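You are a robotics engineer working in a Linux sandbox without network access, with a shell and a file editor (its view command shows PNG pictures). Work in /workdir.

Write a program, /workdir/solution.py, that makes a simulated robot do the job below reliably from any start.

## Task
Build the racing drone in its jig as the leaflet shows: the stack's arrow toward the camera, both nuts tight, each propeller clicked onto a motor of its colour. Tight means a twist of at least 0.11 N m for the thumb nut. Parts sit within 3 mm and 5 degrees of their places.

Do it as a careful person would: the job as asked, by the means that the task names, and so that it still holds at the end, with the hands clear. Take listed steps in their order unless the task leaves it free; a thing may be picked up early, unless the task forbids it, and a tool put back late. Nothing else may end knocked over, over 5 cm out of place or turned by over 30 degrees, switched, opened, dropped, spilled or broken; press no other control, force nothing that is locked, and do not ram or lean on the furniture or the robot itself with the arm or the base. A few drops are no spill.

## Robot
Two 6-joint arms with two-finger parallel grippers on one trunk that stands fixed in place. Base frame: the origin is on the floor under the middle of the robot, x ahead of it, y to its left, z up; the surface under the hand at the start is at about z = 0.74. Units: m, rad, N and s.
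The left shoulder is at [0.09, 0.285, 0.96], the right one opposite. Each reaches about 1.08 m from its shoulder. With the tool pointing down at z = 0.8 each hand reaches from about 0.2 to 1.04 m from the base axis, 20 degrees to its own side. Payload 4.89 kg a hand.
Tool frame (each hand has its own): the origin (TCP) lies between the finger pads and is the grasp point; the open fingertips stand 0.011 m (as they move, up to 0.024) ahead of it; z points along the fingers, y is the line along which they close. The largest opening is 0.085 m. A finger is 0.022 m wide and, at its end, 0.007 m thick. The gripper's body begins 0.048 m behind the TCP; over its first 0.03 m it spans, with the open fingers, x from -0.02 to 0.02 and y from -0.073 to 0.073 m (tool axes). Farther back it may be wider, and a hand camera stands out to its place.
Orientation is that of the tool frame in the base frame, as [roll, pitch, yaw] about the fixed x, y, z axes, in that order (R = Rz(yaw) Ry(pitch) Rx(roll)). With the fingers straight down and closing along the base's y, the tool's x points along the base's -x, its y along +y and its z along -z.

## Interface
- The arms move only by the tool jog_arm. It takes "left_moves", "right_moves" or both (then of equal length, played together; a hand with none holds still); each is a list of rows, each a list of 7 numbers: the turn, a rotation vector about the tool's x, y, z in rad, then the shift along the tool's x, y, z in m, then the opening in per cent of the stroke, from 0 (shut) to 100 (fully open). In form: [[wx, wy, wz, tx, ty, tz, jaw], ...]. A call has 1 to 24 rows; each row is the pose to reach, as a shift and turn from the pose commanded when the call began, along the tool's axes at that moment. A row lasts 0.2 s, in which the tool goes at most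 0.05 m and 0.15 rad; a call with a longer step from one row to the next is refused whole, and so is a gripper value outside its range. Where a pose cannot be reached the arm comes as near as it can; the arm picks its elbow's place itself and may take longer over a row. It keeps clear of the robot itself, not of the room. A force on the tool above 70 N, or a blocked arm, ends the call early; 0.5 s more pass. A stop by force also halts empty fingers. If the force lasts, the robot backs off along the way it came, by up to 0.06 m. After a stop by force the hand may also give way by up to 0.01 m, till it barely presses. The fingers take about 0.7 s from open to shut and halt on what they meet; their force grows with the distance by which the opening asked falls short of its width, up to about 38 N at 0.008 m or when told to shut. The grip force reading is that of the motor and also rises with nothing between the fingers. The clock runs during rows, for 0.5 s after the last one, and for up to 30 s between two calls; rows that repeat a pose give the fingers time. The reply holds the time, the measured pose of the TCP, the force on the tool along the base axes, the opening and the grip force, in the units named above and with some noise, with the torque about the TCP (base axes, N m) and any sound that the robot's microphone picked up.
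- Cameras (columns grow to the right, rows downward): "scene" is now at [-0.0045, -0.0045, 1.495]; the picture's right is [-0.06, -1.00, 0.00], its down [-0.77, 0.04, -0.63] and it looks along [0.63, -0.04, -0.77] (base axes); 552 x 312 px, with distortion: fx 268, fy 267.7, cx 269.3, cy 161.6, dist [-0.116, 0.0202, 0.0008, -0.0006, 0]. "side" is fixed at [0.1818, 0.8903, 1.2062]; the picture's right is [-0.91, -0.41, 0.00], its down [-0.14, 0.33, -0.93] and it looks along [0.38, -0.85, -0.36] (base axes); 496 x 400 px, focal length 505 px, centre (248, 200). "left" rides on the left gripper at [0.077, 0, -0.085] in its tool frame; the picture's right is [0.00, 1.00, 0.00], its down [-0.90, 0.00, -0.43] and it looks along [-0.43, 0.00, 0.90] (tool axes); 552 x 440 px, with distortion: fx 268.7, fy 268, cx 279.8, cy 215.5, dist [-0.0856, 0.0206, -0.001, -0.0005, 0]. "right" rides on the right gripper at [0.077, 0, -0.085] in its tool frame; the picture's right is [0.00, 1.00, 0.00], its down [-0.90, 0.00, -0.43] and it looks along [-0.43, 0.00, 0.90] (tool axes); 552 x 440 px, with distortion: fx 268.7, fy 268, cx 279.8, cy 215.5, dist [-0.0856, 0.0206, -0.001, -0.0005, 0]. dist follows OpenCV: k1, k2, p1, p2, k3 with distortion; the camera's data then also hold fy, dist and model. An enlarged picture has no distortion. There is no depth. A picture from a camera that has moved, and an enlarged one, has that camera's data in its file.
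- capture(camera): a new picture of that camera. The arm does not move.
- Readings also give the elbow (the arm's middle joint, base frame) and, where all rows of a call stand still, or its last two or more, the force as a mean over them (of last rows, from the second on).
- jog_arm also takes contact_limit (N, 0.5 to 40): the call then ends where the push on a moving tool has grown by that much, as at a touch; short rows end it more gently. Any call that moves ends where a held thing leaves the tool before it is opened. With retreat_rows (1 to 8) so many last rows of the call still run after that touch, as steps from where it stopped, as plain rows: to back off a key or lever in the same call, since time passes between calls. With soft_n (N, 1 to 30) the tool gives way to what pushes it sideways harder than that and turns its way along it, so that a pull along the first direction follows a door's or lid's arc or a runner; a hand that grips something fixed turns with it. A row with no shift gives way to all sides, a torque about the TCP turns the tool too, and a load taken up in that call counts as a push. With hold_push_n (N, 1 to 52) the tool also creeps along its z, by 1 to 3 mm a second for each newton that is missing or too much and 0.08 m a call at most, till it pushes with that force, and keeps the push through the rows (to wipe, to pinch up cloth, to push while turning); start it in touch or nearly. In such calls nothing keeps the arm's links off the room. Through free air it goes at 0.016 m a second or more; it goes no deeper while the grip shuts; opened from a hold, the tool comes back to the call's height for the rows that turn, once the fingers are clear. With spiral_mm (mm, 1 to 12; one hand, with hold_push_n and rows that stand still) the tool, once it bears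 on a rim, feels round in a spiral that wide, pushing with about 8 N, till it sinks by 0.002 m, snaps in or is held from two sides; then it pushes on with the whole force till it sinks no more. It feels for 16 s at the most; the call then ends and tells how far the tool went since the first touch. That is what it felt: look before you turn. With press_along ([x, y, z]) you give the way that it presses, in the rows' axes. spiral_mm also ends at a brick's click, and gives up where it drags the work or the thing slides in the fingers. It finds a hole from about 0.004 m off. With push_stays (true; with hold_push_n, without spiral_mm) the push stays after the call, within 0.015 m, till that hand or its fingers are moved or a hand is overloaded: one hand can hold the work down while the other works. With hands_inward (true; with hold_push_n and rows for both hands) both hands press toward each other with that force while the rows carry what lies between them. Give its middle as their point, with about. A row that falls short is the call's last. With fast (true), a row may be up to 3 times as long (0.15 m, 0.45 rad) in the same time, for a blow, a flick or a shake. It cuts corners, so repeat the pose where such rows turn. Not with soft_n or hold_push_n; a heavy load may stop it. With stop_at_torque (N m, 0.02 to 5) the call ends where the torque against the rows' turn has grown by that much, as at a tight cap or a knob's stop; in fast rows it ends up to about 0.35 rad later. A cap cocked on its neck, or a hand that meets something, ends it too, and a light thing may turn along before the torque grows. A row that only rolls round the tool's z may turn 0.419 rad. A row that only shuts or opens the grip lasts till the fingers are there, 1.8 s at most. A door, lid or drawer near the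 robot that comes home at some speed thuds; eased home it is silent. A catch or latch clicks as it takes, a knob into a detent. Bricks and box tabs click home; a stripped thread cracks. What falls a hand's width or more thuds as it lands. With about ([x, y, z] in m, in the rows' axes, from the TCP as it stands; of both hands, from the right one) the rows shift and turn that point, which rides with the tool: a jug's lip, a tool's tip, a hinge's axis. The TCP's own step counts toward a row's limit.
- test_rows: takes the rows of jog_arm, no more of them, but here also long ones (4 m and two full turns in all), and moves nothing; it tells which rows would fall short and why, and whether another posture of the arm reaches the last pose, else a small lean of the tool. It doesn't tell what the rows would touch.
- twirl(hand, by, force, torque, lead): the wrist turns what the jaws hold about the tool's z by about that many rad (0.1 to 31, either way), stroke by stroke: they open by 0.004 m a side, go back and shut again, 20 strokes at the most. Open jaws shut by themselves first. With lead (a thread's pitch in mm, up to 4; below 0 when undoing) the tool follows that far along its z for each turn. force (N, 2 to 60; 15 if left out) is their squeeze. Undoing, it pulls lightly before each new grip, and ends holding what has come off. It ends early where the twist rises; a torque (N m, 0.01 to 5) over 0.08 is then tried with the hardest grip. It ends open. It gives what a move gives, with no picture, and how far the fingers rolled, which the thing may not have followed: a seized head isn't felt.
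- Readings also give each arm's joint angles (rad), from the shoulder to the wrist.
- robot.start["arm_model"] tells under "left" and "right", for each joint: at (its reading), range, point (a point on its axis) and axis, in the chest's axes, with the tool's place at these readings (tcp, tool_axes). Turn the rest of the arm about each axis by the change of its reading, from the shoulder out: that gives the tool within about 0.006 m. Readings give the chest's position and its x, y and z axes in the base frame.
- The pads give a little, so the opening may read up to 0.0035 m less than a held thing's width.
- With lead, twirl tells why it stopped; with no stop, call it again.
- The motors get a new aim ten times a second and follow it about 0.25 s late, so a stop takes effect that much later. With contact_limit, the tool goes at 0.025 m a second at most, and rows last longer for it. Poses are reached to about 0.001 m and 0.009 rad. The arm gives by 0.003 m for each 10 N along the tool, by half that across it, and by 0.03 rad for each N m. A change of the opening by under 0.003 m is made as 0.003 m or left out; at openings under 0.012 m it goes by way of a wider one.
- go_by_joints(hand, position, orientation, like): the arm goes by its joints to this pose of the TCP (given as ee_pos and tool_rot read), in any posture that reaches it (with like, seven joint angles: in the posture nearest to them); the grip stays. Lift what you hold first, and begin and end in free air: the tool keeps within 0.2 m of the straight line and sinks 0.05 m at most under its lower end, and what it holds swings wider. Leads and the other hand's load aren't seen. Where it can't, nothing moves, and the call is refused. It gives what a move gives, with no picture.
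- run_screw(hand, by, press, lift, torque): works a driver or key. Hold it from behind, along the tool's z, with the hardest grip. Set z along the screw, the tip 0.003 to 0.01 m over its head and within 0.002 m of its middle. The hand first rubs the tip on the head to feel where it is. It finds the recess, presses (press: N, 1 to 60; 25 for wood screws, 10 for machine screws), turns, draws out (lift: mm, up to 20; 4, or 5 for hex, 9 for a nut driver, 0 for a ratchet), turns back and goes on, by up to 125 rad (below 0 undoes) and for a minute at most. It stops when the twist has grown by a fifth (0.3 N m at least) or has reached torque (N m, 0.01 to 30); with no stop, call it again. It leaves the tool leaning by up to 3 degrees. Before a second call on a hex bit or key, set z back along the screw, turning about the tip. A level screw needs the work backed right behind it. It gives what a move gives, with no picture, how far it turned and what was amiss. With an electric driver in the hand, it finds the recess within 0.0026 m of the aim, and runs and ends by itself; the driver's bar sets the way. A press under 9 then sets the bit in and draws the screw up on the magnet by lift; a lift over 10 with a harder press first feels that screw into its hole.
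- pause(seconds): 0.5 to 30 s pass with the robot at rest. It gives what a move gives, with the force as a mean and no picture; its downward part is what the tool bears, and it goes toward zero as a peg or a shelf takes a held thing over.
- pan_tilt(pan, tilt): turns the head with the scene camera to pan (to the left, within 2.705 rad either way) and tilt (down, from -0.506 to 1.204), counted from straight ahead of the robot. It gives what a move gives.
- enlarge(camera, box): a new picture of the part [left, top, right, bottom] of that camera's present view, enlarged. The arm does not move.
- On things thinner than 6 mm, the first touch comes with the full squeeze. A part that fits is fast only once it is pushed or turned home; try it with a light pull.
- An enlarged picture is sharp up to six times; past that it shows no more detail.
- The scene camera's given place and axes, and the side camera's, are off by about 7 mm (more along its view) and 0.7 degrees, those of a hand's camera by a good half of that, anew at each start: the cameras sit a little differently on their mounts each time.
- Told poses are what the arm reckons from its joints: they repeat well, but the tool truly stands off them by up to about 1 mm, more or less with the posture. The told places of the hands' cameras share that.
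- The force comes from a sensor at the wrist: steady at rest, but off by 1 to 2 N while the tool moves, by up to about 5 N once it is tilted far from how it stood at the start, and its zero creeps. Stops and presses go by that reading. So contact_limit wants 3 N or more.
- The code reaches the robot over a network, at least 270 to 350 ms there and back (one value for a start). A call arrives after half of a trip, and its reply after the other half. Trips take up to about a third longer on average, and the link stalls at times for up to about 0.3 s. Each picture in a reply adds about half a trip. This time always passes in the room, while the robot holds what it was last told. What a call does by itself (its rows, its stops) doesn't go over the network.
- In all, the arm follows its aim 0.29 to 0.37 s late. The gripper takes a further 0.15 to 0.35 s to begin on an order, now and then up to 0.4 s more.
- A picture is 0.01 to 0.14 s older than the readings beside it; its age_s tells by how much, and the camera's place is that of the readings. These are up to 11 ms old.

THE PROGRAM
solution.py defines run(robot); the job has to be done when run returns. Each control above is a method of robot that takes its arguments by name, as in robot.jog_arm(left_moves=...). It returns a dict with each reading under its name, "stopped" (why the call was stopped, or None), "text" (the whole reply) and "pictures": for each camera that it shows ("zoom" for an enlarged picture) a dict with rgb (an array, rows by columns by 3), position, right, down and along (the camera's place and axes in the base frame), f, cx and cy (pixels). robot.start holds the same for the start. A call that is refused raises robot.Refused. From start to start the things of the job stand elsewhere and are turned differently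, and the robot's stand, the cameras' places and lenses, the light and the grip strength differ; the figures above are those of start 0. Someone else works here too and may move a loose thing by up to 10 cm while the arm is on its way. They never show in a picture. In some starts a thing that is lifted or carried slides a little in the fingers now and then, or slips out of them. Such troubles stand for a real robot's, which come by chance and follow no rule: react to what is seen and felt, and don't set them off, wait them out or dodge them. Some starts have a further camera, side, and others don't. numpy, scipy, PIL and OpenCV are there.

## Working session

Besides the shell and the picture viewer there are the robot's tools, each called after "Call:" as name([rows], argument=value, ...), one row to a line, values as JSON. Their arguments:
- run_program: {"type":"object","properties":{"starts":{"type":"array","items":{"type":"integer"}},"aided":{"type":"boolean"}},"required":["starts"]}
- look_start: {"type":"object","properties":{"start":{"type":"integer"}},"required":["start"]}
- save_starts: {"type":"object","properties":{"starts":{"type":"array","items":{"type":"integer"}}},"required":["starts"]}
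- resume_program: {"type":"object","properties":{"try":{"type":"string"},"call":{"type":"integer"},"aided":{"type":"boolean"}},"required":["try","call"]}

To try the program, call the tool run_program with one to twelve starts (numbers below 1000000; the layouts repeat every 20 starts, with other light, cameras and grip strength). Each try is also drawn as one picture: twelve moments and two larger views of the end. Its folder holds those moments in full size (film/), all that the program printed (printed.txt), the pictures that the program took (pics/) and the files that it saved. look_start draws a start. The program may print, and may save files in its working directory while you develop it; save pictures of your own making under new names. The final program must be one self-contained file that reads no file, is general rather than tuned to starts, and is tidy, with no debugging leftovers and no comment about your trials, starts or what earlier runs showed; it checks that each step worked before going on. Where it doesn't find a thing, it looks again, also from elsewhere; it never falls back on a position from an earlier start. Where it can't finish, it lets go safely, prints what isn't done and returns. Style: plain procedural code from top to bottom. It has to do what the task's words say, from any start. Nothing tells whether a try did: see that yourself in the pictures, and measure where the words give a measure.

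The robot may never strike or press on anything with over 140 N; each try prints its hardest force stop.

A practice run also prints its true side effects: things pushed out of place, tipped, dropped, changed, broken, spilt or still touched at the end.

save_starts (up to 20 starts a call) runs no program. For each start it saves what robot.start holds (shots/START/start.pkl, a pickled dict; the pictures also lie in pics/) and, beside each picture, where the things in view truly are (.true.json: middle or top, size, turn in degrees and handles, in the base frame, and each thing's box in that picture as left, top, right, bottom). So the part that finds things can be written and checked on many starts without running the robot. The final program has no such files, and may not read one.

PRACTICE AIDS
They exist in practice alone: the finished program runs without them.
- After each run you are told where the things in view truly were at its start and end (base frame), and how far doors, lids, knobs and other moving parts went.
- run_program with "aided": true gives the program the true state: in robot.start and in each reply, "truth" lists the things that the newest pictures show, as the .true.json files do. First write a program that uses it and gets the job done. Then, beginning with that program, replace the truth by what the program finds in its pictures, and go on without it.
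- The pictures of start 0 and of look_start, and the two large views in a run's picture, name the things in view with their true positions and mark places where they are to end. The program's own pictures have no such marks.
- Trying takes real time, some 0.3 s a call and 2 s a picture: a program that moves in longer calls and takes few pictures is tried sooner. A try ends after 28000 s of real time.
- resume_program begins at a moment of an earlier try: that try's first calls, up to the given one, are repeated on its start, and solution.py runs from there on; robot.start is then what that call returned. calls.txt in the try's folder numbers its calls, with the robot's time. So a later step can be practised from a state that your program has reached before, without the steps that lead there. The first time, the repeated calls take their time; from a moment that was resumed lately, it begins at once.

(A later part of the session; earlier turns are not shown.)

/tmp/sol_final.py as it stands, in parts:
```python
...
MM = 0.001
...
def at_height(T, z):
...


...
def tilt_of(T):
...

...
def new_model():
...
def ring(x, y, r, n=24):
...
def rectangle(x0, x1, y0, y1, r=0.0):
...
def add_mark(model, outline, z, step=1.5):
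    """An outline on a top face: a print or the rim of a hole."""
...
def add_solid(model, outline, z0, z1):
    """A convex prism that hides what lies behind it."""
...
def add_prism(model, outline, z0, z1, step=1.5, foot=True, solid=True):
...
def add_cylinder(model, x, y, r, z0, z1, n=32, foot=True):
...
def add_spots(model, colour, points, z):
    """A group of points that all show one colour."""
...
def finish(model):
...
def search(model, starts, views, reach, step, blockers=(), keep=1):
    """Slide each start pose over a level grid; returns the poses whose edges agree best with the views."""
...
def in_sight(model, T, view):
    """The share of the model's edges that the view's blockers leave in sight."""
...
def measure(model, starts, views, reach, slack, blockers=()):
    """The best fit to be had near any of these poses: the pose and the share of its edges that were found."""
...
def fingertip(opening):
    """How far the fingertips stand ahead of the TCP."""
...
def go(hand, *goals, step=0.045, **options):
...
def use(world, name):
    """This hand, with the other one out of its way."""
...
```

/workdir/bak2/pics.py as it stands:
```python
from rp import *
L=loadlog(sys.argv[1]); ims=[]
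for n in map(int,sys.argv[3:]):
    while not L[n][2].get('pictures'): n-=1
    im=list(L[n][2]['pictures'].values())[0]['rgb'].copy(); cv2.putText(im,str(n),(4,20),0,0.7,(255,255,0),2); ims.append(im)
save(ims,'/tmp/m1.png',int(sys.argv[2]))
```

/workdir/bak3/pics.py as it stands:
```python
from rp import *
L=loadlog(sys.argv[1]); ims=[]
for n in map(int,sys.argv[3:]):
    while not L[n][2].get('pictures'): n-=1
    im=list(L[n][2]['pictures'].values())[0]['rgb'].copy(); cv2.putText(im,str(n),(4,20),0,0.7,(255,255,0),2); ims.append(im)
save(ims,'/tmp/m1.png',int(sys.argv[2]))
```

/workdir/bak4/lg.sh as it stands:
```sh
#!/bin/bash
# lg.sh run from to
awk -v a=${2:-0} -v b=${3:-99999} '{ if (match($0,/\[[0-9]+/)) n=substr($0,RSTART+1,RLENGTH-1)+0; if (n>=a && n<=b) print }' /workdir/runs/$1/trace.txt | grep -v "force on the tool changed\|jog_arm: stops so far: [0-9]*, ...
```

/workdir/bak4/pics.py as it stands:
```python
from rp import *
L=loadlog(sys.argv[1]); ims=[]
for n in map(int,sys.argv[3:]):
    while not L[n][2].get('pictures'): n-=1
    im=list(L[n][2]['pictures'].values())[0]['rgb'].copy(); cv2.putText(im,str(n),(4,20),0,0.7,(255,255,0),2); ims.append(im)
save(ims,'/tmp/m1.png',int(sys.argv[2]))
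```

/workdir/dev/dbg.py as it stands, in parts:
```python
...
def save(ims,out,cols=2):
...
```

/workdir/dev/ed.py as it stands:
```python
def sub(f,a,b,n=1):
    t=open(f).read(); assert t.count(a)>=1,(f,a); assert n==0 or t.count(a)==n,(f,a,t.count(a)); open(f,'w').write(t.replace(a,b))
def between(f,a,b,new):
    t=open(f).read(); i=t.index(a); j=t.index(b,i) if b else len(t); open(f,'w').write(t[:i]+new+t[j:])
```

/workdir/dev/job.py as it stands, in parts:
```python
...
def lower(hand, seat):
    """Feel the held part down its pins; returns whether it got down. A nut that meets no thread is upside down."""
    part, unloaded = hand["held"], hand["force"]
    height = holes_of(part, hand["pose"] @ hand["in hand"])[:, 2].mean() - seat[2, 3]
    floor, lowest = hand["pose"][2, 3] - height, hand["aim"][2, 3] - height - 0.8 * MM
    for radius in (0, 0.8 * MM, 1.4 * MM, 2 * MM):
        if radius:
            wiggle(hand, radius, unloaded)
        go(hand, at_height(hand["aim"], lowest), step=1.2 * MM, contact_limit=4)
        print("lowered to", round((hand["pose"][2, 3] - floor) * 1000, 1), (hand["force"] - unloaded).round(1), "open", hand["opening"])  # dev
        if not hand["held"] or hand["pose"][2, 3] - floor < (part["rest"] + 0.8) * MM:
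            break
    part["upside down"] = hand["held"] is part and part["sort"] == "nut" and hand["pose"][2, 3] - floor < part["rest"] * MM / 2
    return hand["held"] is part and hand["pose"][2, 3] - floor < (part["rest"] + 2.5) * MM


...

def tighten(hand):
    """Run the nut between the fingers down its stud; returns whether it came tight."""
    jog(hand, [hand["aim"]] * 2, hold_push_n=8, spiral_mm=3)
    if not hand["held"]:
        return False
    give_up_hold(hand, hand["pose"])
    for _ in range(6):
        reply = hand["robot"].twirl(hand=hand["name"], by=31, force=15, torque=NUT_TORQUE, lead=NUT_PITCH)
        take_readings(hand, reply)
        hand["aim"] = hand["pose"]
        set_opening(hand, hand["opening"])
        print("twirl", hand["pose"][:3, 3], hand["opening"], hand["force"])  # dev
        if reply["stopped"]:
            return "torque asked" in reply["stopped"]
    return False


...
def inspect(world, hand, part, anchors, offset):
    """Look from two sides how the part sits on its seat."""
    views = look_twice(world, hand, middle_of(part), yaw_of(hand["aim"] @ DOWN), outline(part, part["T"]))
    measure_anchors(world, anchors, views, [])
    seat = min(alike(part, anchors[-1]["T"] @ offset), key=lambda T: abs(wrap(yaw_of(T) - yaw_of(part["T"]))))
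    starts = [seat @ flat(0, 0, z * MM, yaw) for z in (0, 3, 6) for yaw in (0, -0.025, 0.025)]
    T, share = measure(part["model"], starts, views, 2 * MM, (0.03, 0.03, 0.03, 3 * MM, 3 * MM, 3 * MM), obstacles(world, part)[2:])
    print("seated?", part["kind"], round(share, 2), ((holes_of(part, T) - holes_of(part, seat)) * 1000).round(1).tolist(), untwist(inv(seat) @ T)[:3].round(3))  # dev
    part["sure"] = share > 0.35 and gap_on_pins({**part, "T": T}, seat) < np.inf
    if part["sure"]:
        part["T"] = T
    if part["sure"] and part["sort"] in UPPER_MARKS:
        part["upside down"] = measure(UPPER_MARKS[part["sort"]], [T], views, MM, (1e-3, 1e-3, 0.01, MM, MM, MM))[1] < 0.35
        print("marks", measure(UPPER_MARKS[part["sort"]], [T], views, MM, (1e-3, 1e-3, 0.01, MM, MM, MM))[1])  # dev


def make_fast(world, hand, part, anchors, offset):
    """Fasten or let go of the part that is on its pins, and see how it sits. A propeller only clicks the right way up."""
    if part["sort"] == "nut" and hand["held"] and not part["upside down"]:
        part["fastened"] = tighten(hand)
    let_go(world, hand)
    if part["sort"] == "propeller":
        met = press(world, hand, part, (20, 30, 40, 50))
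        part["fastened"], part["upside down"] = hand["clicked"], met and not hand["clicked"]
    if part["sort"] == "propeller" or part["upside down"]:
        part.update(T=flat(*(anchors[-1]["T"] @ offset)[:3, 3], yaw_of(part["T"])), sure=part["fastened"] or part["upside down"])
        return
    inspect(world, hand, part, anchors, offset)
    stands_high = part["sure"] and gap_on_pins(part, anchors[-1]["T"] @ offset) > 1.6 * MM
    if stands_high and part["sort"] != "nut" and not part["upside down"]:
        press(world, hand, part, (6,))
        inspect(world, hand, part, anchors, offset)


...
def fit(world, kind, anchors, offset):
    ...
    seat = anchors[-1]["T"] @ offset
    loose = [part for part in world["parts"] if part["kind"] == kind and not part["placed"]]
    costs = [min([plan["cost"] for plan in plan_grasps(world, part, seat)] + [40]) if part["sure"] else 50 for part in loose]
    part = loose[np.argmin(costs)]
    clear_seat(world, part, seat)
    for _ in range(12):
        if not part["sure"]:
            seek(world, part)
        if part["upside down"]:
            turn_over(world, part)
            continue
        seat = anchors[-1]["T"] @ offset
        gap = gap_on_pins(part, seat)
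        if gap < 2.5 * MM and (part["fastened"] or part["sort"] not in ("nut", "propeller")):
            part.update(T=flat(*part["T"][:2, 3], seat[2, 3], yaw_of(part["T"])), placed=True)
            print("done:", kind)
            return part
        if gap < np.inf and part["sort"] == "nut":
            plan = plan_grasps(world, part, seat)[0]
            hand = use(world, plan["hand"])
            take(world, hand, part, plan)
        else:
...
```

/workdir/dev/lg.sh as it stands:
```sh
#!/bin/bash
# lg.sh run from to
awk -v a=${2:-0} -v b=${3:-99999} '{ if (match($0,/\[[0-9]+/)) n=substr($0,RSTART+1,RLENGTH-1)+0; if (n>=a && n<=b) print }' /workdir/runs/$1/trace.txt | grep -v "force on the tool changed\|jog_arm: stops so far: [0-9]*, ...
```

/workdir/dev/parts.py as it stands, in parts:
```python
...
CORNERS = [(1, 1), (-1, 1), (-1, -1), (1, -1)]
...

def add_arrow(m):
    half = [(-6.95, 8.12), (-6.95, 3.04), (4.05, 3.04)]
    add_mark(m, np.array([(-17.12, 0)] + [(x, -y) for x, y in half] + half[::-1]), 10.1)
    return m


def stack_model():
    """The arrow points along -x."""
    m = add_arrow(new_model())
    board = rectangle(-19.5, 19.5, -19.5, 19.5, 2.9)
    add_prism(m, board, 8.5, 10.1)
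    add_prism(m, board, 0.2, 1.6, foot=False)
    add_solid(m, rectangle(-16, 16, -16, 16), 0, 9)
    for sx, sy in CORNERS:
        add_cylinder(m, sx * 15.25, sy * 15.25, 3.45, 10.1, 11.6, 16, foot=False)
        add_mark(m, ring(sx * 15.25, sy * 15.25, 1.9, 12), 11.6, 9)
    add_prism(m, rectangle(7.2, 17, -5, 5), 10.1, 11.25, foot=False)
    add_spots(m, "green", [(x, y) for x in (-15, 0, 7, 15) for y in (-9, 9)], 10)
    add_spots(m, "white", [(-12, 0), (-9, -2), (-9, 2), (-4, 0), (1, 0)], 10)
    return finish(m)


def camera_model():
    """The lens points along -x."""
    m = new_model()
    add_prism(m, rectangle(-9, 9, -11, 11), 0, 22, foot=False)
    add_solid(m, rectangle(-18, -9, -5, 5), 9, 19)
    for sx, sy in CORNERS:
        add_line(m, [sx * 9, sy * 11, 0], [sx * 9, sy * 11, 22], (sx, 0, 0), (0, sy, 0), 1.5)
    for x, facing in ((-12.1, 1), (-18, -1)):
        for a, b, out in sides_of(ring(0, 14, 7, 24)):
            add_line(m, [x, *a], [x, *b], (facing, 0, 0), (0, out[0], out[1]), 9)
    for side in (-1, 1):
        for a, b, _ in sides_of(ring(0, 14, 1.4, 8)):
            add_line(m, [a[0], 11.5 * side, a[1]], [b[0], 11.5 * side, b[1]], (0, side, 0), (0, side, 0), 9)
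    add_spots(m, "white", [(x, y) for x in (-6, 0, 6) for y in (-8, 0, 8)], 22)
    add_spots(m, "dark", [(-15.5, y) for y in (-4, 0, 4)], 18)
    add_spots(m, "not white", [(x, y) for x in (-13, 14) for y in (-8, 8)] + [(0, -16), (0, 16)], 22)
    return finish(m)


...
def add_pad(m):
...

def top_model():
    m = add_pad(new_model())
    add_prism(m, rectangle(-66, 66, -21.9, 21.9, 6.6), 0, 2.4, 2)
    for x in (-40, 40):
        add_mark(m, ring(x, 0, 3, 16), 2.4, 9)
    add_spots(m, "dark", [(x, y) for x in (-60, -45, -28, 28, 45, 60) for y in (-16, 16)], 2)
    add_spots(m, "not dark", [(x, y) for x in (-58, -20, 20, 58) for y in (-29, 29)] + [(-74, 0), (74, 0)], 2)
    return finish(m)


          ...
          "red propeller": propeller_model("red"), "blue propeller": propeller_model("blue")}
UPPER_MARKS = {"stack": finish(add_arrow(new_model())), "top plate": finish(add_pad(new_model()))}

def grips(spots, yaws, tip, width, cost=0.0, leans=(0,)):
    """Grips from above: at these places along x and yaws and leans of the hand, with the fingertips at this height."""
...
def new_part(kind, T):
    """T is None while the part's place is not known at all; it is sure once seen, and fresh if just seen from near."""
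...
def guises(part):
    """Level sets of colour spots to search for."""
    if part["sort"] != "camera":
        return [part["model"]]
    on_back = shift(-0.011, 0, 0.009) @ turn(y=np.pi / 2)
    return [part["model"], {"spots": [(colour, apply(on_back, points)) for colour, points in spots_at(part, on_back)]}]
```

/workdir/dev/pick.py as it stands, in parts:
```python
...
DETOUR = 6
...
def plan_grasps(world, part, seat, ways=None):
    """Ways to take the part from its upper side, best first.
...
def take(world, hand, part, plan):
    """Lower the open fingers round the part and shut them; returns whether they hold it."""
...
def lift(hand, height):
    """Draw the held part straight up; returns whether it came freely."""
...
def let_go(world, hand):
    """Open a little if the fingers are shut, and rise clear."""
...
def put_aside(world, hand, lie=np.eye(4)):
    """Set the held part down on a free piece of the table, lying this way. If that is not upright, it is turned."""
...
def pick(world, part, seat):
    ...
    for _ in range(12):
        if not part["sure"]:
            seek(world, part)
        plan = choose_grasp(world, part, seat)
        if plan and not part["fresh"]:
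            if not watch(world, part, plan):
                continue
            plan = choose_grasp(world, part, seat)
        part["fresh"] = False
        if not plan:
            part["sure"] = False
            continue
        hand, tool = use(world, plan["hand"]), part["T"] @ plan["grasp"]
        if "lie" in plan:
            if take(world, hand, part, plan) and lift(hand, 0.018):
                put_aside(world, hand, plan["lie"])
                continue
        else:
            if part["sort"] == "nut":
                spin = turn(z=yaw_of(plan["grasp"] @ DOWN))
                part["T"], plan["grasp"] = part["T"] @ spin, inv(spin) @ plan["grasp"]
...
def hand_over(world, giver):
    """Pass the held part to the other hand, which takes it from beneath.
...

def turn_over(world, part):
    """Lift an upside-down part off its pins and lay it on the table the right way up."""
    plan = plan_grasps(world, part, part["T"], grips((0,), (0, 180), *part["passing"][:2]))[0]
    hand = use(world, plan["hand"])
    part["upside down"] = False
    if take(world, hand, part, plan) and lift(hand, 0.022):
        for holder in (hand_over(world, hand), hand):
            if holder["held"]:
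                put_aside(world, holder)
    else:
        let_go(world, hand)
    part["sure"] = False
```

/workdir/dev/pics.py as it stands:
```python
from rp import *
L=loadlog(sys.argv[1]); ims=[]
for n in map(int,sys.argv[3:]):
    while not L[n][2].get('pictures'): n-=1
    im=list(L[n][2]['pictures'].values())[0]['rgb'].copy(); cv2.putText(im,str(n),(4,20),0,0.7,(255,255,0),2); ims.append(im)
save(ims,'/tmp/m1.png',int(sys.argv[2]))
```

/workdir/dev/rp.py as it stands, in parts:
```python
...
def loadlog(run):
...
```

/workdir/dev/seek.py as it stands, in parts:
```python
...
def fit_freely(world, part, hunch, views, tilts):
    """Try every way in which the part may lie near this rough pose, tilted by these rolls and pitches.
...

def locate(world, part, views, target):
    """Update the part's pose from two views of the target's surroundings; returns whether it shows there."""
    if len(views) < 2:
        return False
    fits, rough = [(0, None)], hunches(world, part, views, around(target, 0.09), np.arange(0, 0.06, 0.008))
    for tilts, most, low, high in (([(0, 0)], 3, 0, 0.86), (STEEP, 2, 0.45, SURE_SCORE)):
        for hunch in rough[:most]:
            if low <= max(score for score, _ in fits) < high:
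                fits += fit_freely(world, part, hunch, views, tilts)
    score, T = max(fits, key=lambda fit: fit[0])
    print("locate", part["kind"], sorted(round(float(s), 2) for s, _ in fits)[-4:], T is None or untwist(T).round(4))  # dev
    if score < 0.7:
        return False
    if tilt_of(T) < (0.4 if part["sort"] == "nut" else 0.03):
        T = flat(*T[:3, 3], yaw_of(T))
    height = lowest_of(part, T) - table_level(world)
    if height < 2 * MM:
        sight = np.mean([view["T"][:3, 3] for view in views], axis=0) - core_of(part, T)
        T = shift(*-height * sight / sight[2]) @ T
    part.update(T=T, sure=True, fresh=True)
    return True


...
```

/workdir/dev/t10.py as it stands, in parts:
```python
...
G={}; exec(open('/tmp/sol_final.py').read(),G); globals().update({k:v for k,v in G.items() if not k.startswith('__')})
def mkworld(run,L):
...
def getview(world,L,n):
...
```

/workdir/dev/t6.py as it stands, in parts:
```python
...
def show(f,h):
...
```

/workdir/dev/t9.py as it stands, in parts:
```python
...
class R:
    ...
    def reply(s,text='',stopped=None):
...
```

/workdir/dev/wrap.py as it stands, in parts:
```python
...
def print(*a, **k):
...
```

```bash
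cd /workdir/dev; for s in 40 51 46 49 57; do echo "== $s"; awk '/FLIP/{f=1} f' ../runs/017_start$s/trace.txt | grep "FLIP\|met \|shut\|aside\|locate\|marks\|done\|SLIP\|GONE\|lowered\|take\|heard\|Not fin" | sed 's/  */ /g' | cut -c1-130 | head -42; done
```

```text
== 40
[162 360s] FLIP stack
[162 360s] take stack left cost 0.1 gap 0.005 [ 0. -0. 0. -0. 0. 0.029] [0.7304 0.3195 0.7686]
[172 392s] met None [ 2.2 2.8 2.5 0.3 -0.1 1.4] [-5.5 2.5 -1.5] [ 6.6 -3.7 -3. ]
[174 396s] shut [1.2 2.9 2.8 0.2 0.1 0.2] 0.0393 [-7. 3.3 -1.1]
[180 413s] aside stack [-0. -0. 0. 0.467 -0.405 0.766]
[190 432s] locate stack [0.26, 0.27, 0.28, 0.29] [-0.2105 0.0427 -0.0228 0.4649 -0.409 0.747 ]
[219 490s] Not finished: the stack was not found. Still to fit: stack, camera, top plate, nut, nut, red propeller, red propeller, 
== 51
[156 357s] FLIP stack
[156 357s] take stack left cost 0.0 gap 0.005 [ 0. -0. 3.142 0. -0. 0.029] [0.5238 0.2877 0.7686]
[166 389s] met None [ 1. 2.8 -2.8 0.3 0.8 0.5] [-1. -0.6 2.9] [0.6 0.7 1.1]
[168 392s] shut [ 0. 2.6 -0.8 0.4 0.6 -0.5] 0.0389 [-0.8 -2.4 2.9]
[172] jog_arm: heard: thud | stopped in row 6 (right hand): the held thing left the tool; the commanded pose is now the measured o
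[172 404s] SLIPPED stack [ 0.4523 -0.584 1.0103] 0.0129
[179 415s] locate stack [0.84, 0.84, 0.84, 0.84] [-0.0309 0.0285 -2.6088 0.4404 -0.5505 0.7402]
[180 415s] take stack right cost 0.2 gap 0.005 [ 0. -0. 0. -0. 0. 0.024] [ 0.441 -0.5508 0.7642]
[195 464s] lowered to 0.4 [ 0. -1. 3.2] open 0.0392
[201 471s] marks 0.8690476190476191
[201 471s] done: stack
[201 471s] Not finished: experiment over. Still to fit: camera, top plate, nut, nut, red propeller, red propeller, blue propeller,
== 46
[202 422s] FLIP top plate
[202 422s] take top plate right cost 0.3 gap 0.005 [ 0. -0. 0. -0. 0. 0.019] [ 0.6778 -0.2965 0.7709]
[212 456s] met None [ 0. 0.1 -1.9 -0.1 -0.1 1.8] [1.2 0.8 1.3] [-1.8 -0.7 0.4]
[214 460s] shut [-1. -0. -1.6 0. -0.1 0.3] 0.0439 [1.6 0.8 1.5]
[220 477s] aside top plate [ 0. -0. -0. 0.454 0.384 0.76 ]
[230 495s] locate top plate [0.73, 0.73, 0.73, 0.73] [-0.0116 0.0396 -3.1332 0.4218 0.3823 0.7429]
[231 495s] take top plate left cost 0.1 gap 0.005 [ 0. -0. 3.142 0. -0. 0.019] [0.4218 0.3823 0.7618]
[245 550s] lowered to 11.5 [0.1 0.5 0.9] open 0.0439
[248 556s] lowered to 3.4 [-0.5 0.4 1. ] open 0.0439
[251 562s] lowered to 0.7 [-0.3 0.4 2.3] open 0.0439
[257 568s] marks 0.0
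[258 575s] take top plate right cost 0.8 gap 0.005 [ 0. -0. 3.142 0. -0. 0.019] [ 0.528 -0.0358 0.809 ]
[268 611s] met None [ 0. 3.6 -0.4 -0.5 -1. 1.8] [1.4 0.2 1.4] [-2.2 -0.3 0.5]
[270 614s] shut [-3.2 3.5 0.1 -0.7 -0.5 0.5] 0.0439 [2.1 0.8 1.1]
[276 632s] aside top plate [-0. -0. -0. 0.454 0.384 0.76 ]
[286 650s] locate top plate [0.9, 0.9, 0.9, 0.9] [-0.0086 0.0238 -3.1372 0.4232 0.3819 0.7404]
[287 650s] take top plate left cost 3.1 gap 0.005 [ 0. -0. 3.142 0. -0. 0.019] [0.4233 0.3819 0.7589]
[301 684s] lowered to 3.6 [-0.3 0.2 1.4] open 0.032
[304 690s] lowered to 0.7 [-0.6 0.6 3.4] open 0.032
[310 697s] marks 0.7714285714285715
[310 697s] done: top plate
[314 709s] FLIP nut
[314 709s] take nut right cost 0.2 gap 0.005 [ 0. -0. 0. -0. 0. 0.031] [ 0.5134 -0.2003 0.7708]
[324 742s] met None [ 1. 3.6 1. -0.3 -0.9 2. ] [0.1 1.1 1.3] [-2.4 0.2 0.6]
[326 745s] shut [-0. 4.5 -0.8 -0.1 -0.6 0.5] 0.0169 [2.8 1.3 1.2]
[332 762s] aside nut [-0. -0. 0. 0.462 0.384 0.769]
[340 781s] take nut left cost 0.2 gap 0.005 [ 0. -0. 0. -0. 0. 0.029] [0.6564 0.0872 0.7692]
[354 808s] lowered to 5.1 [0.1 0.1 0.4] open 0.018
[363 986s] done: nut
[369 996s] locate nut [0.91, 0.91, 0.93, 0.93] [-0.2661 -0.1643 1.9112 0.4661 0.3821 0.742 ]
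[370 996s] take nut left cost 0.0 gap 0.005 [-0. -0. -0. -0. 0. 0.029] [0.4661 0.3821 0.7712]
[382 1024s] lowered to 10.1 [-0.1 -0.3 0.3] open 0.0169
[385 1030s] lowered to 2.5 [-0.2 -0.4 0.6] open 0.0169
[387 1033s] take nut left cost 0.7 gap 0.005 [ 0. -0. 0. -0. 0. 0.031] [ 0.5678 -0.035 0.823 ]
[398 1066s] met None [ 3. 0.1 0.2 -0.9 0. 0.8] [-0.8 -0.2 1.2] [0.2 0.9 0.9]
[400 1069s] shut [ 2. -0.8 0.6 -1.1 0.1 -0.6] 0.0166 [-2.4 1.7 1.6]
[406 1086s] aside nut [-0. -0. 0. 0.452 -0.456 0.77 ]
[416 1105s] locate nut [0.98, 0.98, 0.98, 0.98] [ 0.0028 0.035 -0.5249 0.4487 -0.4562 0.7401]
[417 1105s] take nut right cost 0.1 gap 0.005 [ 0. -0. 0. -0. -0. 0.029] [ 0.4487 -0.4562 0.7692]
[430 1134s] lowered to 9.1 [ 0.3 -0.1 1.1] open 0.0166
[433 1140s] lowered to 6.2 [-0.1 0. 0.4] open 0.0166
[437] twirl: fingers rolled: 3.473 | strokes: 4 | stopped: the grip shut on nothing
== 49
[202 442s] FLIP top plate
[202 442s] take top plate right cost 0.3 gap 0.005 [ 0. -0. 0. -0. 0. 0.019] [ 0.6361 -0.3825 0.7709]
[212 474s] met None [ 2. -1. 1.4 0.3 -1. 0.5] [-0.5 0.5 3.6] [1.8 4. 1.2]
[214 478s] shut [ 2. -0.9 1.4 -0. -0.2 -1. ] 0.044 [0. 1.2 3.6]
[220 496s] aside top plate [ 0. -0. -0. 0.45 0.335 0.761]
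[230 515s] locate top plate [0.73, 0.73, 0.73, 0.73] [ 0.0143 -0.0126 3.1387 0.418 0.3346 0.7423]
[231 515s] take top plate left cost 0.1 gap 0.005 [ 0. -0. 3.142 0. -0. 0.019] [0.418 0.3346 0.7612]
[243 568s] lowered to 2.9 [ 0.1 -0.8 1.3] open 0.044
[246 574s] lowered to 0.3 [ 0.1 -0.6 0.7] open 0.044
[252 581s] marks 0.0
[253 588s] take top plate right cost 0.8 gap 0.005 [ 0. -0. 3.142 0. -0. 0.019] [ 0.4778 -0.0847 0.8088]
[263 622s] met None [ 1.8 0.4 1.6 -0.5 -0.7 0.8] [-0.4 0.1 3.5] [1.5 3.9 0.6]
[265 626s] shut [ 1.8 0. 2.5 -0.6 -0.4 -0.9] 0.044 [-0.7 0.6 3.5]
[271 644s] aside top plate [-0. -0. -0. 0.45 0.335 0.76 ]
[281 663s] locate top plate [0.92, 0.92, 0.92, 0.92] [0.0159 0.0116 3.1389 0.4177 0.3346 0.7402]
[282 663s] take top plate left cost 3.1 gap 0.005 [ 0. -0. 3.142 0. -0. 0.019] [0.4177 0.3345 0.7589]
[295 696s] lowered to -0.1 [-0.2 0.1 3. ] open 0.044
[301 703s] marks 0.9857142857142858
[301 703s] done: top plate
[304 709s] FLIP nut
[304 709s] take nut left cost 0.1 gap 0.005 [ 0. -0. 0. -0. 0. 0.031] [0.3832 0.1409 0.7708]
[314 742s] met None [ 5.2 -1.4 -2.8 0.9 1.1 1.9] [-0.8 -0.8 0.7] [0.7 2.3 0.4]
[316 745s] shut [ 5.2 -1.3 -2.8 0.9 0.4 0.6] 0.0165 [0. 0.3 0.7]
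[322 763s] aside nut [ 0. -0. -0. 0.455 -0.505 0.77 ]
[331 783s] take nut left cost 0.0 gap 0.005 [-0. -0. -0. -0. 0. 0.029] [0.3344 0.2124 0.7692]
[344 809s] lowered to 4.7 [-0.1 0.2 0. ] open 0.018
[353 985s] done: nut
[360 998s] locate nut [0.96, 0.96, 0.98, 0.98] [-0.2342 -0.0468 2.6027 0.4583 -0.505 0.7408]
[361 998s] take nut right cost 0.1 gap 0.005 [-0. -0. -0. -0. -0. 0.029] [ 0.4586 -0.505 0.7692]
[372 1021s] locate nut [0.96, 0.96, 0.97, 0.97] [ 0.2271 -0.1374 -2.0977 0.4641 -0.5848 0.7404]
[373 1021s] take nut right cost 0.1 gap 0.005 [-0. -0. 0. -0. -0. 0.029] [ 0.4642 -0.5848 0.7692]
[386 1050s] lowered to 9.9 [0. 0. 0.2] open 0.0167
[389 1057s] lowered to 2.7 [0.1 0.2 0.5] open 0.0167
[391 1060s] take nut right cost 0.8 gap 0.005 [ 0. -0. 0. -0. 0. 0.031] [ 0.518 -0.0852 0.823 ]
[401 1091s] met None [ 4. -3. -4.8 -2.4 -1.1 0. ] [-1. 1.4 3.6] [1.5 4.2 0.9]
[403 1094s] shut [ 5. -3.1 -4.4 -2.7 -0.6 -1.5] 0.0167 [1.1 1.7 4.1]
[409 1112s] aside nut [ 0. -0. -0. 0.458 0.335 0.77 ]
[419 1131s] locate nut [0.97, 0.97, 0.97, 0.97] [0.0479 0.0199 2.1987 0.4542 0.333 0.74 ]
[420 1131s] take nut left cost 0.0 gap 0.005 [-0. -0. -0. -0. 0. 0.029] [0.4543 0.333 0.7692]
[432 1161s] lowered to 4.8 [-0.3 0.8 0.6] open 0.0165
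[441 1347s] done: nut
[441 1347s] Not finished: experiment over. Still to fit: red propeller, red propeller, blue propeller, blue propeller.
== 57
[202 413s] FLIP top plate
[202 413s] take top plate right cost 0.4 gap 0.005 [ 0. -0. 3.142 0. -0. 0.019] [ 0.64 -0.2398 0.7709]
[212 446s] met None [ 0. -5.1 -0.2 -0.4 -0.2 1.7] [ 0.9 -1. -2.9] [-2.1 3.1 1.1]
[214 449s] shut [-2. -3.2 0.5 -0.4 -0.1 0.1] 0.044 [ 1.5 -0.7 -3. ]
[220 465s] aside top plate [ 0. -0. -0. 0.448 0.435 0.76 ]
[230 483s] locate top plate [0.75, 0.75, 0.75, 0.75] [0.0121 0.0013 3.1416 0.4155 0.4334 0.7425]
[231 483s] take top plate left cost 0.0 gap 0.005 [ 0. -0. 3.142 0. -0. 0.019] [0.4155 0.4334 0.7614]
[243 536s] lowered to 2.6 [ 0.4 0. -0.8] open 0.044
[246 541s] lowered to 0.3 [-0.8 0. 3.3] open 0.044
[252 548s] marks 0.007142857142857143
[253 554s] take top plate right cost 0.8 gap 0.005 [ 0. -0. 3.142 0. -0. 0.019] [0.4774 0.0141 0.8085]
[264 590s] met None [-2. -0.2 0. 0.1 0.3 1.6] [ 0.8 -1. -3.1] [-2.4 2.8 1.2]
[266 593s] shut [-0. -0.3 0. 0.3 -0.2 -0. ] 0.044 [ 0.8 -0.9 -2.6]
[272 610s] aside top plate [ 0. -0. 0. 0.448 0.435 0.76 ]
[282 627s] locate top plate [0.94, 0.94, 0.94, 0.94] [-0.018 -0.0127 -3.1413 0.4177 0.4334 0.7405]
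[283 627s] take top plate left cost 3.0 gap 0.005 [ 0. -0. 3.142 0. -0. 0.019] [0.4178 0.4334 0.7589]
[289 644s] SLIPPED top plate [0.439 0.3509 0.8002] 0.0269
[297 654s] locate top plate [0.95, 0.95, 0.95, 0.95] [0.0147 0.0082 3.0661 0.4322 0.3948 0.7403]
[298 654s] take top plate left cost 3.0 gap 0.005 [ 0. -0. 3.142 0. -0. 0.019] [0.4323 0.3948 0.7589]
[310 685s] lowered to 0.2 [-0.2 -0.4 1. ] open 0.044
[316 691s] marks 1.0
[316 691s] done: top plate
[320 703s] FLIP nut
[320 703s] take nut right cost 0.2 gap 0.005 [ 0. -0. 0. -0. 0. 0.031] [ 0.5246 -0.1358 0.7708]
[330 737s] met None [ 1.8 2.9 0.6 -0.3 0.4 1.5] [ 0. -0.3 -2.9] [-2.4 3.4 2.2]
[332 740s] shut [ 1.8 3.1 0.7 -0.5 0.1 -0.1] 0.0163 [ 0.5 -1.8 -2.8]
[338 757s] aside nut [ 0. -0. 0. 0.456 0.435 0.769]
[346 775s] take nut left cost 0.0 gap 0.005 [ 0. -0. 0. -0. -0. 0.029] [0.3577 0.1759 0.7692]
[352 789s] SLIPPED nut [0.4424 0.0238 0.8416] 0.0
[360 799s] locate nut [0.93, 0.96, 0.96, 0.96] [-0.002 -0.0083 -0.8462 0.4176 0.0673 0.7622]
[361 799s] take nut left cost 0.1 gap 0.0035 [ 0. -0. 0. -0. -0. 0.029] [0.4176 0.0673 0.7914]
[373 823s] lowered to 9.4 [-0.2 -0.6 0.1] open 0.0168
[376 829s] lowered to 6.3 [-0.2 0.3 -0.3] open 0.0168
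[385 1004s] done: nut
[391 1014s] locate nut [0.95, 0.96, 0.96, 0.96] [-0.0567 -0.0163 2.1987 0.4536 0.4339 0.7403]
[392 1014s] take nut left cost 0.0 gap 0.005 [-0. -0. -0. -0. 0. 0.029] [0.4537 0.4339 0.7692]
[405 1043s] lowered to 2.6 [ 0.3 -0.4 0.8] open 0.0163
[407 1046s] take nut left cost 0.8 gap 0.005 [ 0. -0. 0. -0. 0. 0.031] [0.517 0.014 0.823]
[413] jog_arm: heard: thud | stopped in row 12 (left hand): the held thing left the tool; the commanded pose is now the measured o
[413 1062s] SLIPPED nut [0.4824 0.3262 1.0975] 0.0
[414] jog_arm: heard: thud, thud
[420 1073s] locate nut [0.0] True
```

```bash
cd /workdir/dev; ./lg.sh 017_start46 425 460 170; python3 pics.py 017_start40 2 188 190; python3 - <<'E'
from PIL import Image
im=Image.open('/tmp/m1.png'); print(im.size)
w=im.size[0]//2
a=im.crop((150,90,330,230)).resize((720,560),Image.LANCZOS); b=im.crop((w+240,90,w+420,230)).resize((720,560),Image.LANCZOS)
o=Image.new('RGB',(1440,560)); o.paste(a,(0,0)); o.paste(b,(720,0)); o.save('/tmp/m2.png')
E
```

```text
[425 1125s] anchor top plate 1.0 [-0.6 1.3 -9.7 0.6 -1.1 0. ]
[425 1125s] anchor bottom plate 1.0 [-0. 0. -9.7 -0.9 0.6 0. ]
[428 1130s] in hand [0.99, 0.99, 0.99] 0.99 [ 0.3 -0.1 -0. -0. 0. 0. ] open 0.0166
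[428 1130s] miss [[-0.67, -0.36, 0.32]] tilt 0.001
[429 1132s] miss [[0.23, -0.36, 0.02]] tilt 0.001
[430 1134s] lowered to 9.1 [ 0.3 -0.1 1.1] open 0.0166
[431 1137s] wiggled [ 0.5661 -0.0356 0.8264] [-3.8 0. 2.3]
[433 1140s] lowered to 6.2 [-0.1 0. 0.4] open 0.0166
[434] jog_arm: the right tool went since the first touch: [-0.0008, -0.0007, 0.0] | stopped in row 2 (right hand): it sank and bears again, or is held from two sides
[435] twirl: fingers rolled: 18.5 | strokes: 7
[435 1211s] twirl [ 0.567 -0.0353 0.8262] 0.0256 [-2.4 -0.3 0.7]
[436] twirl: fingers rolled: 15.708 | strokes: 6
[436 1274s] twirl [ 0.5655 -0.0351 0.8256] 0.0256 [-1.4 -0.2 0.9]
[437] twirl: fingers rolled: 3.473 | strokes: 4 | stopped: the grip shut on nothing
[437 1323s] twirl [ 0.5666 -0.0353 0.8284] 0.0 [-1.4 -0.1 0.7]
[443 1330s] anchor top plate 0.99 [ -0.9 1.3 -15. 0.4 -0.1 0. ]
[443 1330s] anchor bottom plate 0.0 [ 0. 0. -15. -0.4 0.1 0. ]
[443 1330s] seated? nut 0.75 [[-0.1, 0.0, 0.8]] [-0.001 -0.005 0.025]
[444 1336s] take nut left cost 0.8 gap 0.005 [-0. -0. -0.524 -0. 0. 0.029] [ 0.5663 -0.0353 0.8222]
[448] jog_arm: the left tool went since the first touch: [0.0002, -0.0008, -0.0003] | stopped in row 2 (left hand): it sank and bears again, or is held from two sides
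[449] twirl: fingers rolled: 0.14 | strokes: 2 | stopped: the twist at the wrist rose to the torque asked for
[449 1363s] twirl [ 0.5668 -0.0358 0.8222] 0.0266 [-0.4 -0.1 -0.5]
[454 1368s] anchor top plate 0.77 [ 0.6 1.8 16.4 -0.9 1.2 0. ]
[454 1368s] anchor bottom plate 0.0 [ 0. 0. 16.4 0.8 -1.2 0. ]
[454 1368s] seated? nut 0.71 [[-0.1, 0.0, 0.5]] [-0.004 0.015 -0.025]
[454 1368s] done: nut
[454 1368s] Not finished: experiment over. Still to fit: red propeller, red propeller, blue propeller, blue propeller.
(1104, 440)
```

View /tmp/m2.png

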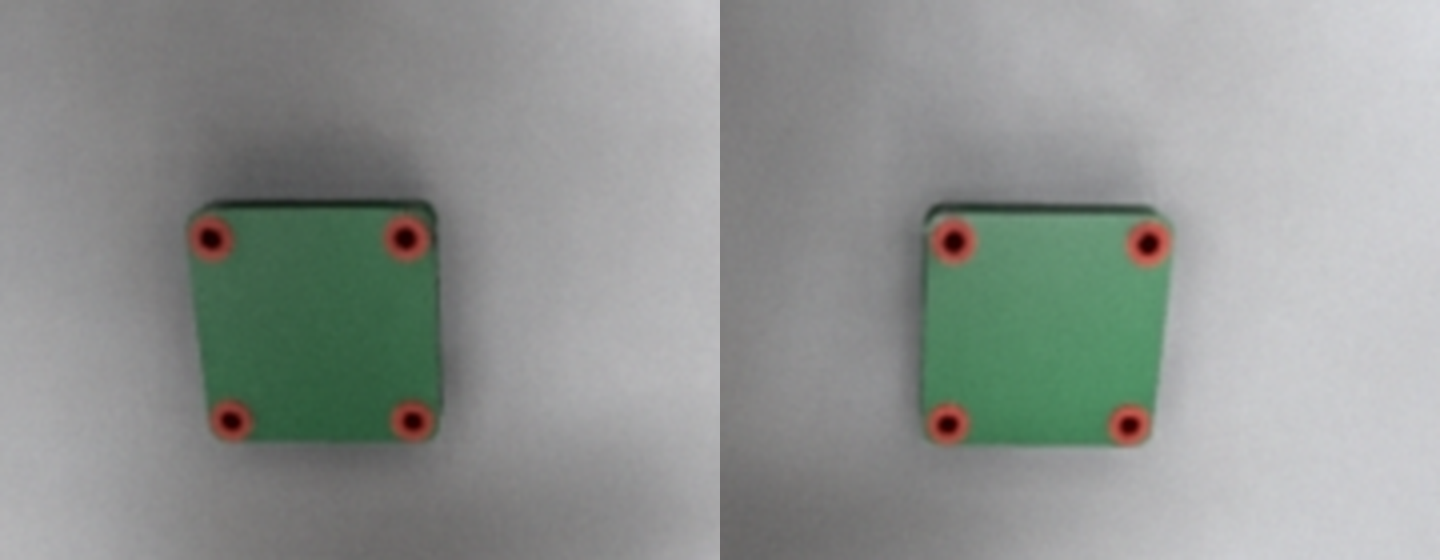

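```bash
cd /workdir/dev; cat > /tmp/e.py <<'E'
import sys; sys.path.insert(0,'/workdir/dev')
from ed import *
between('parts.py','def add_arrow','def camera_model','''def add_arrow(m):
    half = [(-6.95, 8.12), (-6.95, 3.04), (4.05, 3.04)]
    add_mark(m, np.array([(-17.12, 0)] + [(x, -y) for x, y in half] + half[::-1]), 10.1)
    return m


def stack_model(upright=True):
    """The arrow points along -x. The underside is plain."""
    m = new_model()
    board = rectangle(-19.5, 19.5, -19.5, 19.5, 2.9)
    add_prism(m, board, *((8.5, 10.1) if upright else (9.8, 11.4)))
    add_prism(m, board, 0.2, 1.6, foot=False)
    add_solid(m, rectangle(-16, 16, -16, 16), 0, 9)
    for sx, sy in CORNERS:
        add_cylinder(m, sx * 15.25, sy * 15.25, 3.45, 10.1, 11.6, 16, foot=False)
        add_mark(m, ring(sx * 15.25, sy * 15.25, 1.9, 12), 11.6, 9)
    add_spots(m, "green", [(x, y) for x in (-15, 0, 7, 15) for y in (-9, 9)], 10)
    if upright:
        add_prism(add_arrow(m), rectangle(7.2, 17, -5, 5), 10.1, 11.25, foot=False)
        add_spots(m, "white", [(-12, 0), (-9, -2), (-9, 2), (-4, 0), (1, 0)], 10)
    else:
        add_spots(m, "not green", [p for s in (-25, 25) for t in (-14, 14) for p in ((s, t), (t, s))], 10)
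    return finish(m)


''')
sub('parts.py','''def top_model():
    m = add_pad(new_model())
''','''def top_model(upright=True):
    m = add_pad(new_model()) if upright else new_model()
''')
sub('parts.py','UPPER_MARKS = {','UNDERSIDES = {"stack": [stack_model(False)], "top plate": [top_model(False)]}\nUPPER_MARKS = {')
sub('parts.py','''        return [part["model"]]
''','''        return [part["model"]] + UNDERSIDES.get(part["sort"], [])
''')
sub('seek.py','''def locate(world''','''def lacks_marks(part, views):
    """Whether the marks of the part's upper side are missing where they should show."""
    marks = UPPER_MARKS.get(part["sort"])
    if marks is None or max(in_sight(marks, part["T"], view) for view in views) < 0.5:
        return False
    print("marks", measure(marks, [part["T"]], views, 1.5 * MM, (1e-3, 1e-3, 0.01, MM, MM, MM))[1])  # dev
    return measure(marks, [part["T"]], views, 1.5 * MM, (1e-3, 1e-3, 0.01, MM, MM, MM))[1] < 0.3


def locate(world''')
sub('seek.py','''            if low <= max(score for score, _ in fits) < high:
                fits += fit_freely(world, part, hunch, views, tilts)
''','''            for side, model in enumerate([part["model"]] + UNDERSIDES.get(part["sort"], [])):
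                if low <= max(score for score, _ in fits) < high - 0.06 * side:
                    fits += [(score - 0.06 * side, T) for score, T in fit_freely(world, {**part, "model": model}, hunch, views, tilts)]
''')
sub('seek.py','''    part.update(T=T, sure=True, fresh=True)
''','''    part.update(T=T, sure=True, fresh=True)
    part["upside down"] = lacks_marks(part, views)
''')
between('job.py','''    if part["sure"] and part["sort"] in UPPER_MARKS:''','def make_fast','''        part["upside down"] = lacks_marks(part, views)


''')
sub('job.py','< part["rest"] * MM / 2','< 3.7 * MM')
sub('job.py','''def tighten(hand):
    """Run the nut between the fingers down its stud; returns whether it came tight."""''','''def tighten(hand, level):
    """Run the nut between the fingers down its stud to this level; returns whether it came tight."""''')
sub('job.py','''            return "torque asked" in reply["stopped"]
''','''            return "torque asked" in reply["stopped"]
        go(hand, at_height(hand["aim"], level + 5 * MM + fingertip(17.6 * MM)), step=2 * MM, contact_limit=4)
''')
sub('job.py','tighten(hand)','tighten(hand, (anchors[-1]["T"] @ offset)[2, 3])')
sub('job.py','''        if part["upside down"]:
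            turn_over(world, part)
            continue
''','''        if part["upside down"] and turn_over(world, part):
            continue
''')
sub('job.py','''        if gap < 2.5 * MM and (part''','''        if gap < 2.5 * MM and not part["upside down"] and (part''')
between('pick.py','def turn_over',None,'''def turn_over(world, part):
    """Lift an upside-down part and lay it on the table the right way up; returns whether there was a way to try."""
    plans = plan_grasps(world, part, part["T"], grips((0,), (0, 180), *part["passing"][:2]))
    if not plans or plans[0]["cost"] > 3 * DETOUR or tilt_of(part["T"]) > 0.3:
        return False
    hand = use(world, plans[0]["hand"])
    if take(world, hand, part, plans[0]) and lift(hand, 0.022):
        for holder in (hand_over(world, hand), hand):
            if holder["held"]:
                put_aside(world, holder)
    else:
        part["misses"].append(part["T"] @ plans[0]["grasp"])
        let_go(world, hand)
    part["sure"] = part["upside down"] = False
    return True
''')
sub('pick.py','''        part["fresh"] = False
        if not plan:
''','''        part["fresh"] = False
        if part["upside down"] and turn_over(world, part):
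            continue
        if not plan:
''')
E
python3 /tmp/e.py; sed -n '/^def inspect/,/^def make_fast/p' job.py
cat > t15.py <<'E'
from t10 import *
import glob,os
for d in sorted(glob.glob('/workdir/runs/01[3467]_*')):
    run=os.path.basename(d); ls=[l for l in open(d+'/trace.txt') if re.search('locate (top|stack)',l) and 'True' not in l]
    if not ls: continue
    L=loadlog(run); w=mkworld(run,L)
    for l in ls[:3]:
        n=int(l[1:].split()[0]); ns=[k for k in range(n-3,n+1) if L[k][0]=='capture'][-2:]
        kind='stack' if 'stack' in l else 'top plate'; old=l.split('[')[2].split(']')[0].split(',')[-1]; tg=np.array(l.split('[')[3].split(']')[0].split(),float)
        vs=[getview(w,L,k) for k in ns]; p=new_part(kind,None); sc=[]
        ff=G['fit_freely']
        def f2(*a):
            r=ff(*a); sc.append(round(float(max(s for s,_ in r)),2)); return r
        G['fit_freely']=f2; t=time.time(); ok=locate(w,p,vs,tg[3:]); G['fit_freely']=ff
        print(run,n,kind,'old',old,sc,ok,p['upside down'],ok and (round(measure(UPPER_MARKS[kind],[p['T']],vs,1.5*MM,(1e-3,1e-3,0.01,MM,MM,MM))[1],2),round(tilt_of(p['T']),2)),round(time.time()-t),flush=True)
E
timeout 560 python3 t15.py
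```

```text
def inspect(world, hand, part, anchors, offset):
    """Look from two sides how the part sits on its seat."""
    views = look_twice(world, hand, middle_of(part), yaw_of(hand["aim"] @ DOWN), outline(part, part["T"]))
    measure_anchors(world, anchors, views, [])
    seat = min(alike(part, anchors[-1]["T"] @ offset), key=lambda T: abs(wrap(yaw_of(T) - yaw_of(part["T"]))))
    starts = [seat @ flat(0, 0, z * MM, yaw) for z in (0, 3, 6) for yaw in (0, -0.025, 0.025)]
    T, share = measure(part["model"], starts, views, 2 * MM, (0.03, 0.03, 0.03, 3 * MM, 3 * MM, 3 * MM), obstacles(world, part)[2:])
    print("seated?", part["kind"], round(share, 2), ((holes_of(part, T) - holes_of(part, seat)) * 1000).round(1).tolist(), untwist(inv(seat) @ T)[:3].round(3))  # dev
    part["sure"] = share > 0.35 and gap_on_pins({**part, "T": T}, seat) < np.inf
    if part["sure"]:
        part["T"] = T
        part["upside down"] = lacks_marks(part, views)


def make_fast(world, hand, part, anchors, offset):
013_start12 213 top plate old  0.84 [0.32, 0.39, 0.84, 0.38] True False (np.float64(1.0), np.float64(0.1)) 6
013_start12 226 top plate old  0.84 [0.37, 0.41, 0.84, 0.33] True False (np.float64(1.0), np.float64(0.11)) 7
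013_start12 239 top plate old  0.84 [0.33, 0.36, 0.84, 0.55] True False (np.float64(1.0), np.float64(0.1)) 7
013_start3 173 stack old  0.95 [0.95] True False (np.float64(1.0), np.float64(0.0)) 4
013_start7 184 stack old  0.96 [0.96] True False (np.float64(1.0), np.float64(0.32)) 4
013_start8 177 stack old  0.8 [0.8, 0.79, 0.8, 0.74, 0.28, 0.36] True False (np.float64(1.0), np.float64(0.05)) 12
013_start8 230 top plate old  0.83 [0.82, 0.41, 0.46] True False (np.float64(0.89), np.float64(0.0)) 6
014_start0 193 stack old  0.96 [0.96] True False (np.float64(1.0), np.float64(0.0)) 3
014_start0 260 top plate old  0.83 [0.83, 0.31, 0.4] True False (np.float64(1.0), np.float64(0.15)) 4
014_start11 197 stack old  0.87 [0.66, 0.69, 0.5, 0.67, 0.28, 0.41, 0.87] True False (np.float64(0.96), np.float64(0.56)) 16
014_start11 202 stack old  0.86 [0.74, 0.68, 0.75, 0.68, 0.0, 0.59, 0.87] True False (np.float64(1.0), np.float64(0.56)) 19
014_start11 275 top plate old  0.92 [0.92] True False (np.float64(1.0), np.float64(0.32)) 3
014_start14 181 stack old  0.93 [0.93] True False (np.float64(1.0), np.float64(0.0)) 4
014_start14 286 top plate old  0.26 [0.29, 0.3, 0.21, 0.26, 0.23, 0.24] False False False 10
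014_start14 290 top plate old  0.49 [0.54, 0.55, 0.47, 0.0, 0.0, 0.0, 0.53, 0.57, 0.47, 0.4] False False False 21
014_start16 305 top plate old  0.88 [0.88] True False (np.float64(1.0), np.float64(0.0)) 3
014_start17 240 top plate old  0.94 [0.94] True False (np.float64(1.0), np.float64(0.13)) 2
014_start17 255 top plate old  0.95 [0.95] True False (np.float64(1.0), np.float64(0.0)) 3
014_start32 369 stack old  0.92 [0.0, 0.0, 0.31, 0.45, 0.0, 0.0] False False False 11
014_start32 375 stack old  0.83 [0.0, 0.0, 0.0, 0.66, 0.16, 0.36, 0.0, 0.0, 0.0, 0.0] False False False 31
014_start32 474 top plate old  0.95 [0.95] True False (np.float64(1.0), np.float64(0.0)) 2
014_start9 679 stack old  0.4 [0.0, 0.0, 0.0, 0.0, 0.0, 0.0] False False False 12
014_start9 683 stack old  0.51 [0.0, 0.0, 0.0, 0.0, 0.0, 0.38] False False False 13
014_start9 697 stack old  0.24 [0.0, 0.0, 0.0, 0.0, 0.0, 0.0] False False False 13
016_start50 234 top plate old  0.84 [0.83, 0.4, 0.41] True False (np.float64(0.91), np.float64(0.0)) 5
016_start56 273 top plate old  0.93 [0.93] True False (np.float64(1.0), np.float64(0.0)) 3
016_start56 288 top plate old  0.88 [0.88] True False (np.float64(1.0), np.float64(0.04)) 3
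016_start58 207 top plate old  0.82 [0.81, 0.42, 0.43] True False (np.float64(0.9), np.float64(0.0)) 5
017_start40 190 stack old  0.29 [0.37, 0.88, 0.37, 0.29] True True (np.float64(0.0), np.float64(0.0)) 9
017_start46 230 top plate old  0.73 [0.73, 0.86, 0.51, 0.5, 0.44, 0.51] True True (np.float64(0.0), np.float64(0.0)) 8
017_start46 286 top plate old  0.9 [0.9] True False (np.float64(0.94), np.float64(0.0)) 3
017_start49 230 top plate old  0.73 [0.73, 0.85, 0.73, 0.85, 0.48, 0.49] True True (np.float64(0.0), np.float64(0.0)) 8
017_start49 281 top plate old  0.92 [0.92] True False (np.float64(1.0), np.float64(0.0)) 2
017_start51 179 stack old  0.84 [0.84, 0.84, 0.1] True False (np.float64(0.99), np.float64(0.03)) 7
017_start57 230 top plate old  0.75 [0.75, 0.87, 0.75, 0.62] True True (np.float64(0.0), np.float64(0.0)) 6
017_start57 282 top plate old  0.94 [0.94] True False (np.float64(1.0), np.float64(0.0)) 2
017_start57 297 top plate old  0.95 [0.95] True False (np.float64(1.0), np.float64(0.0)) 2
```

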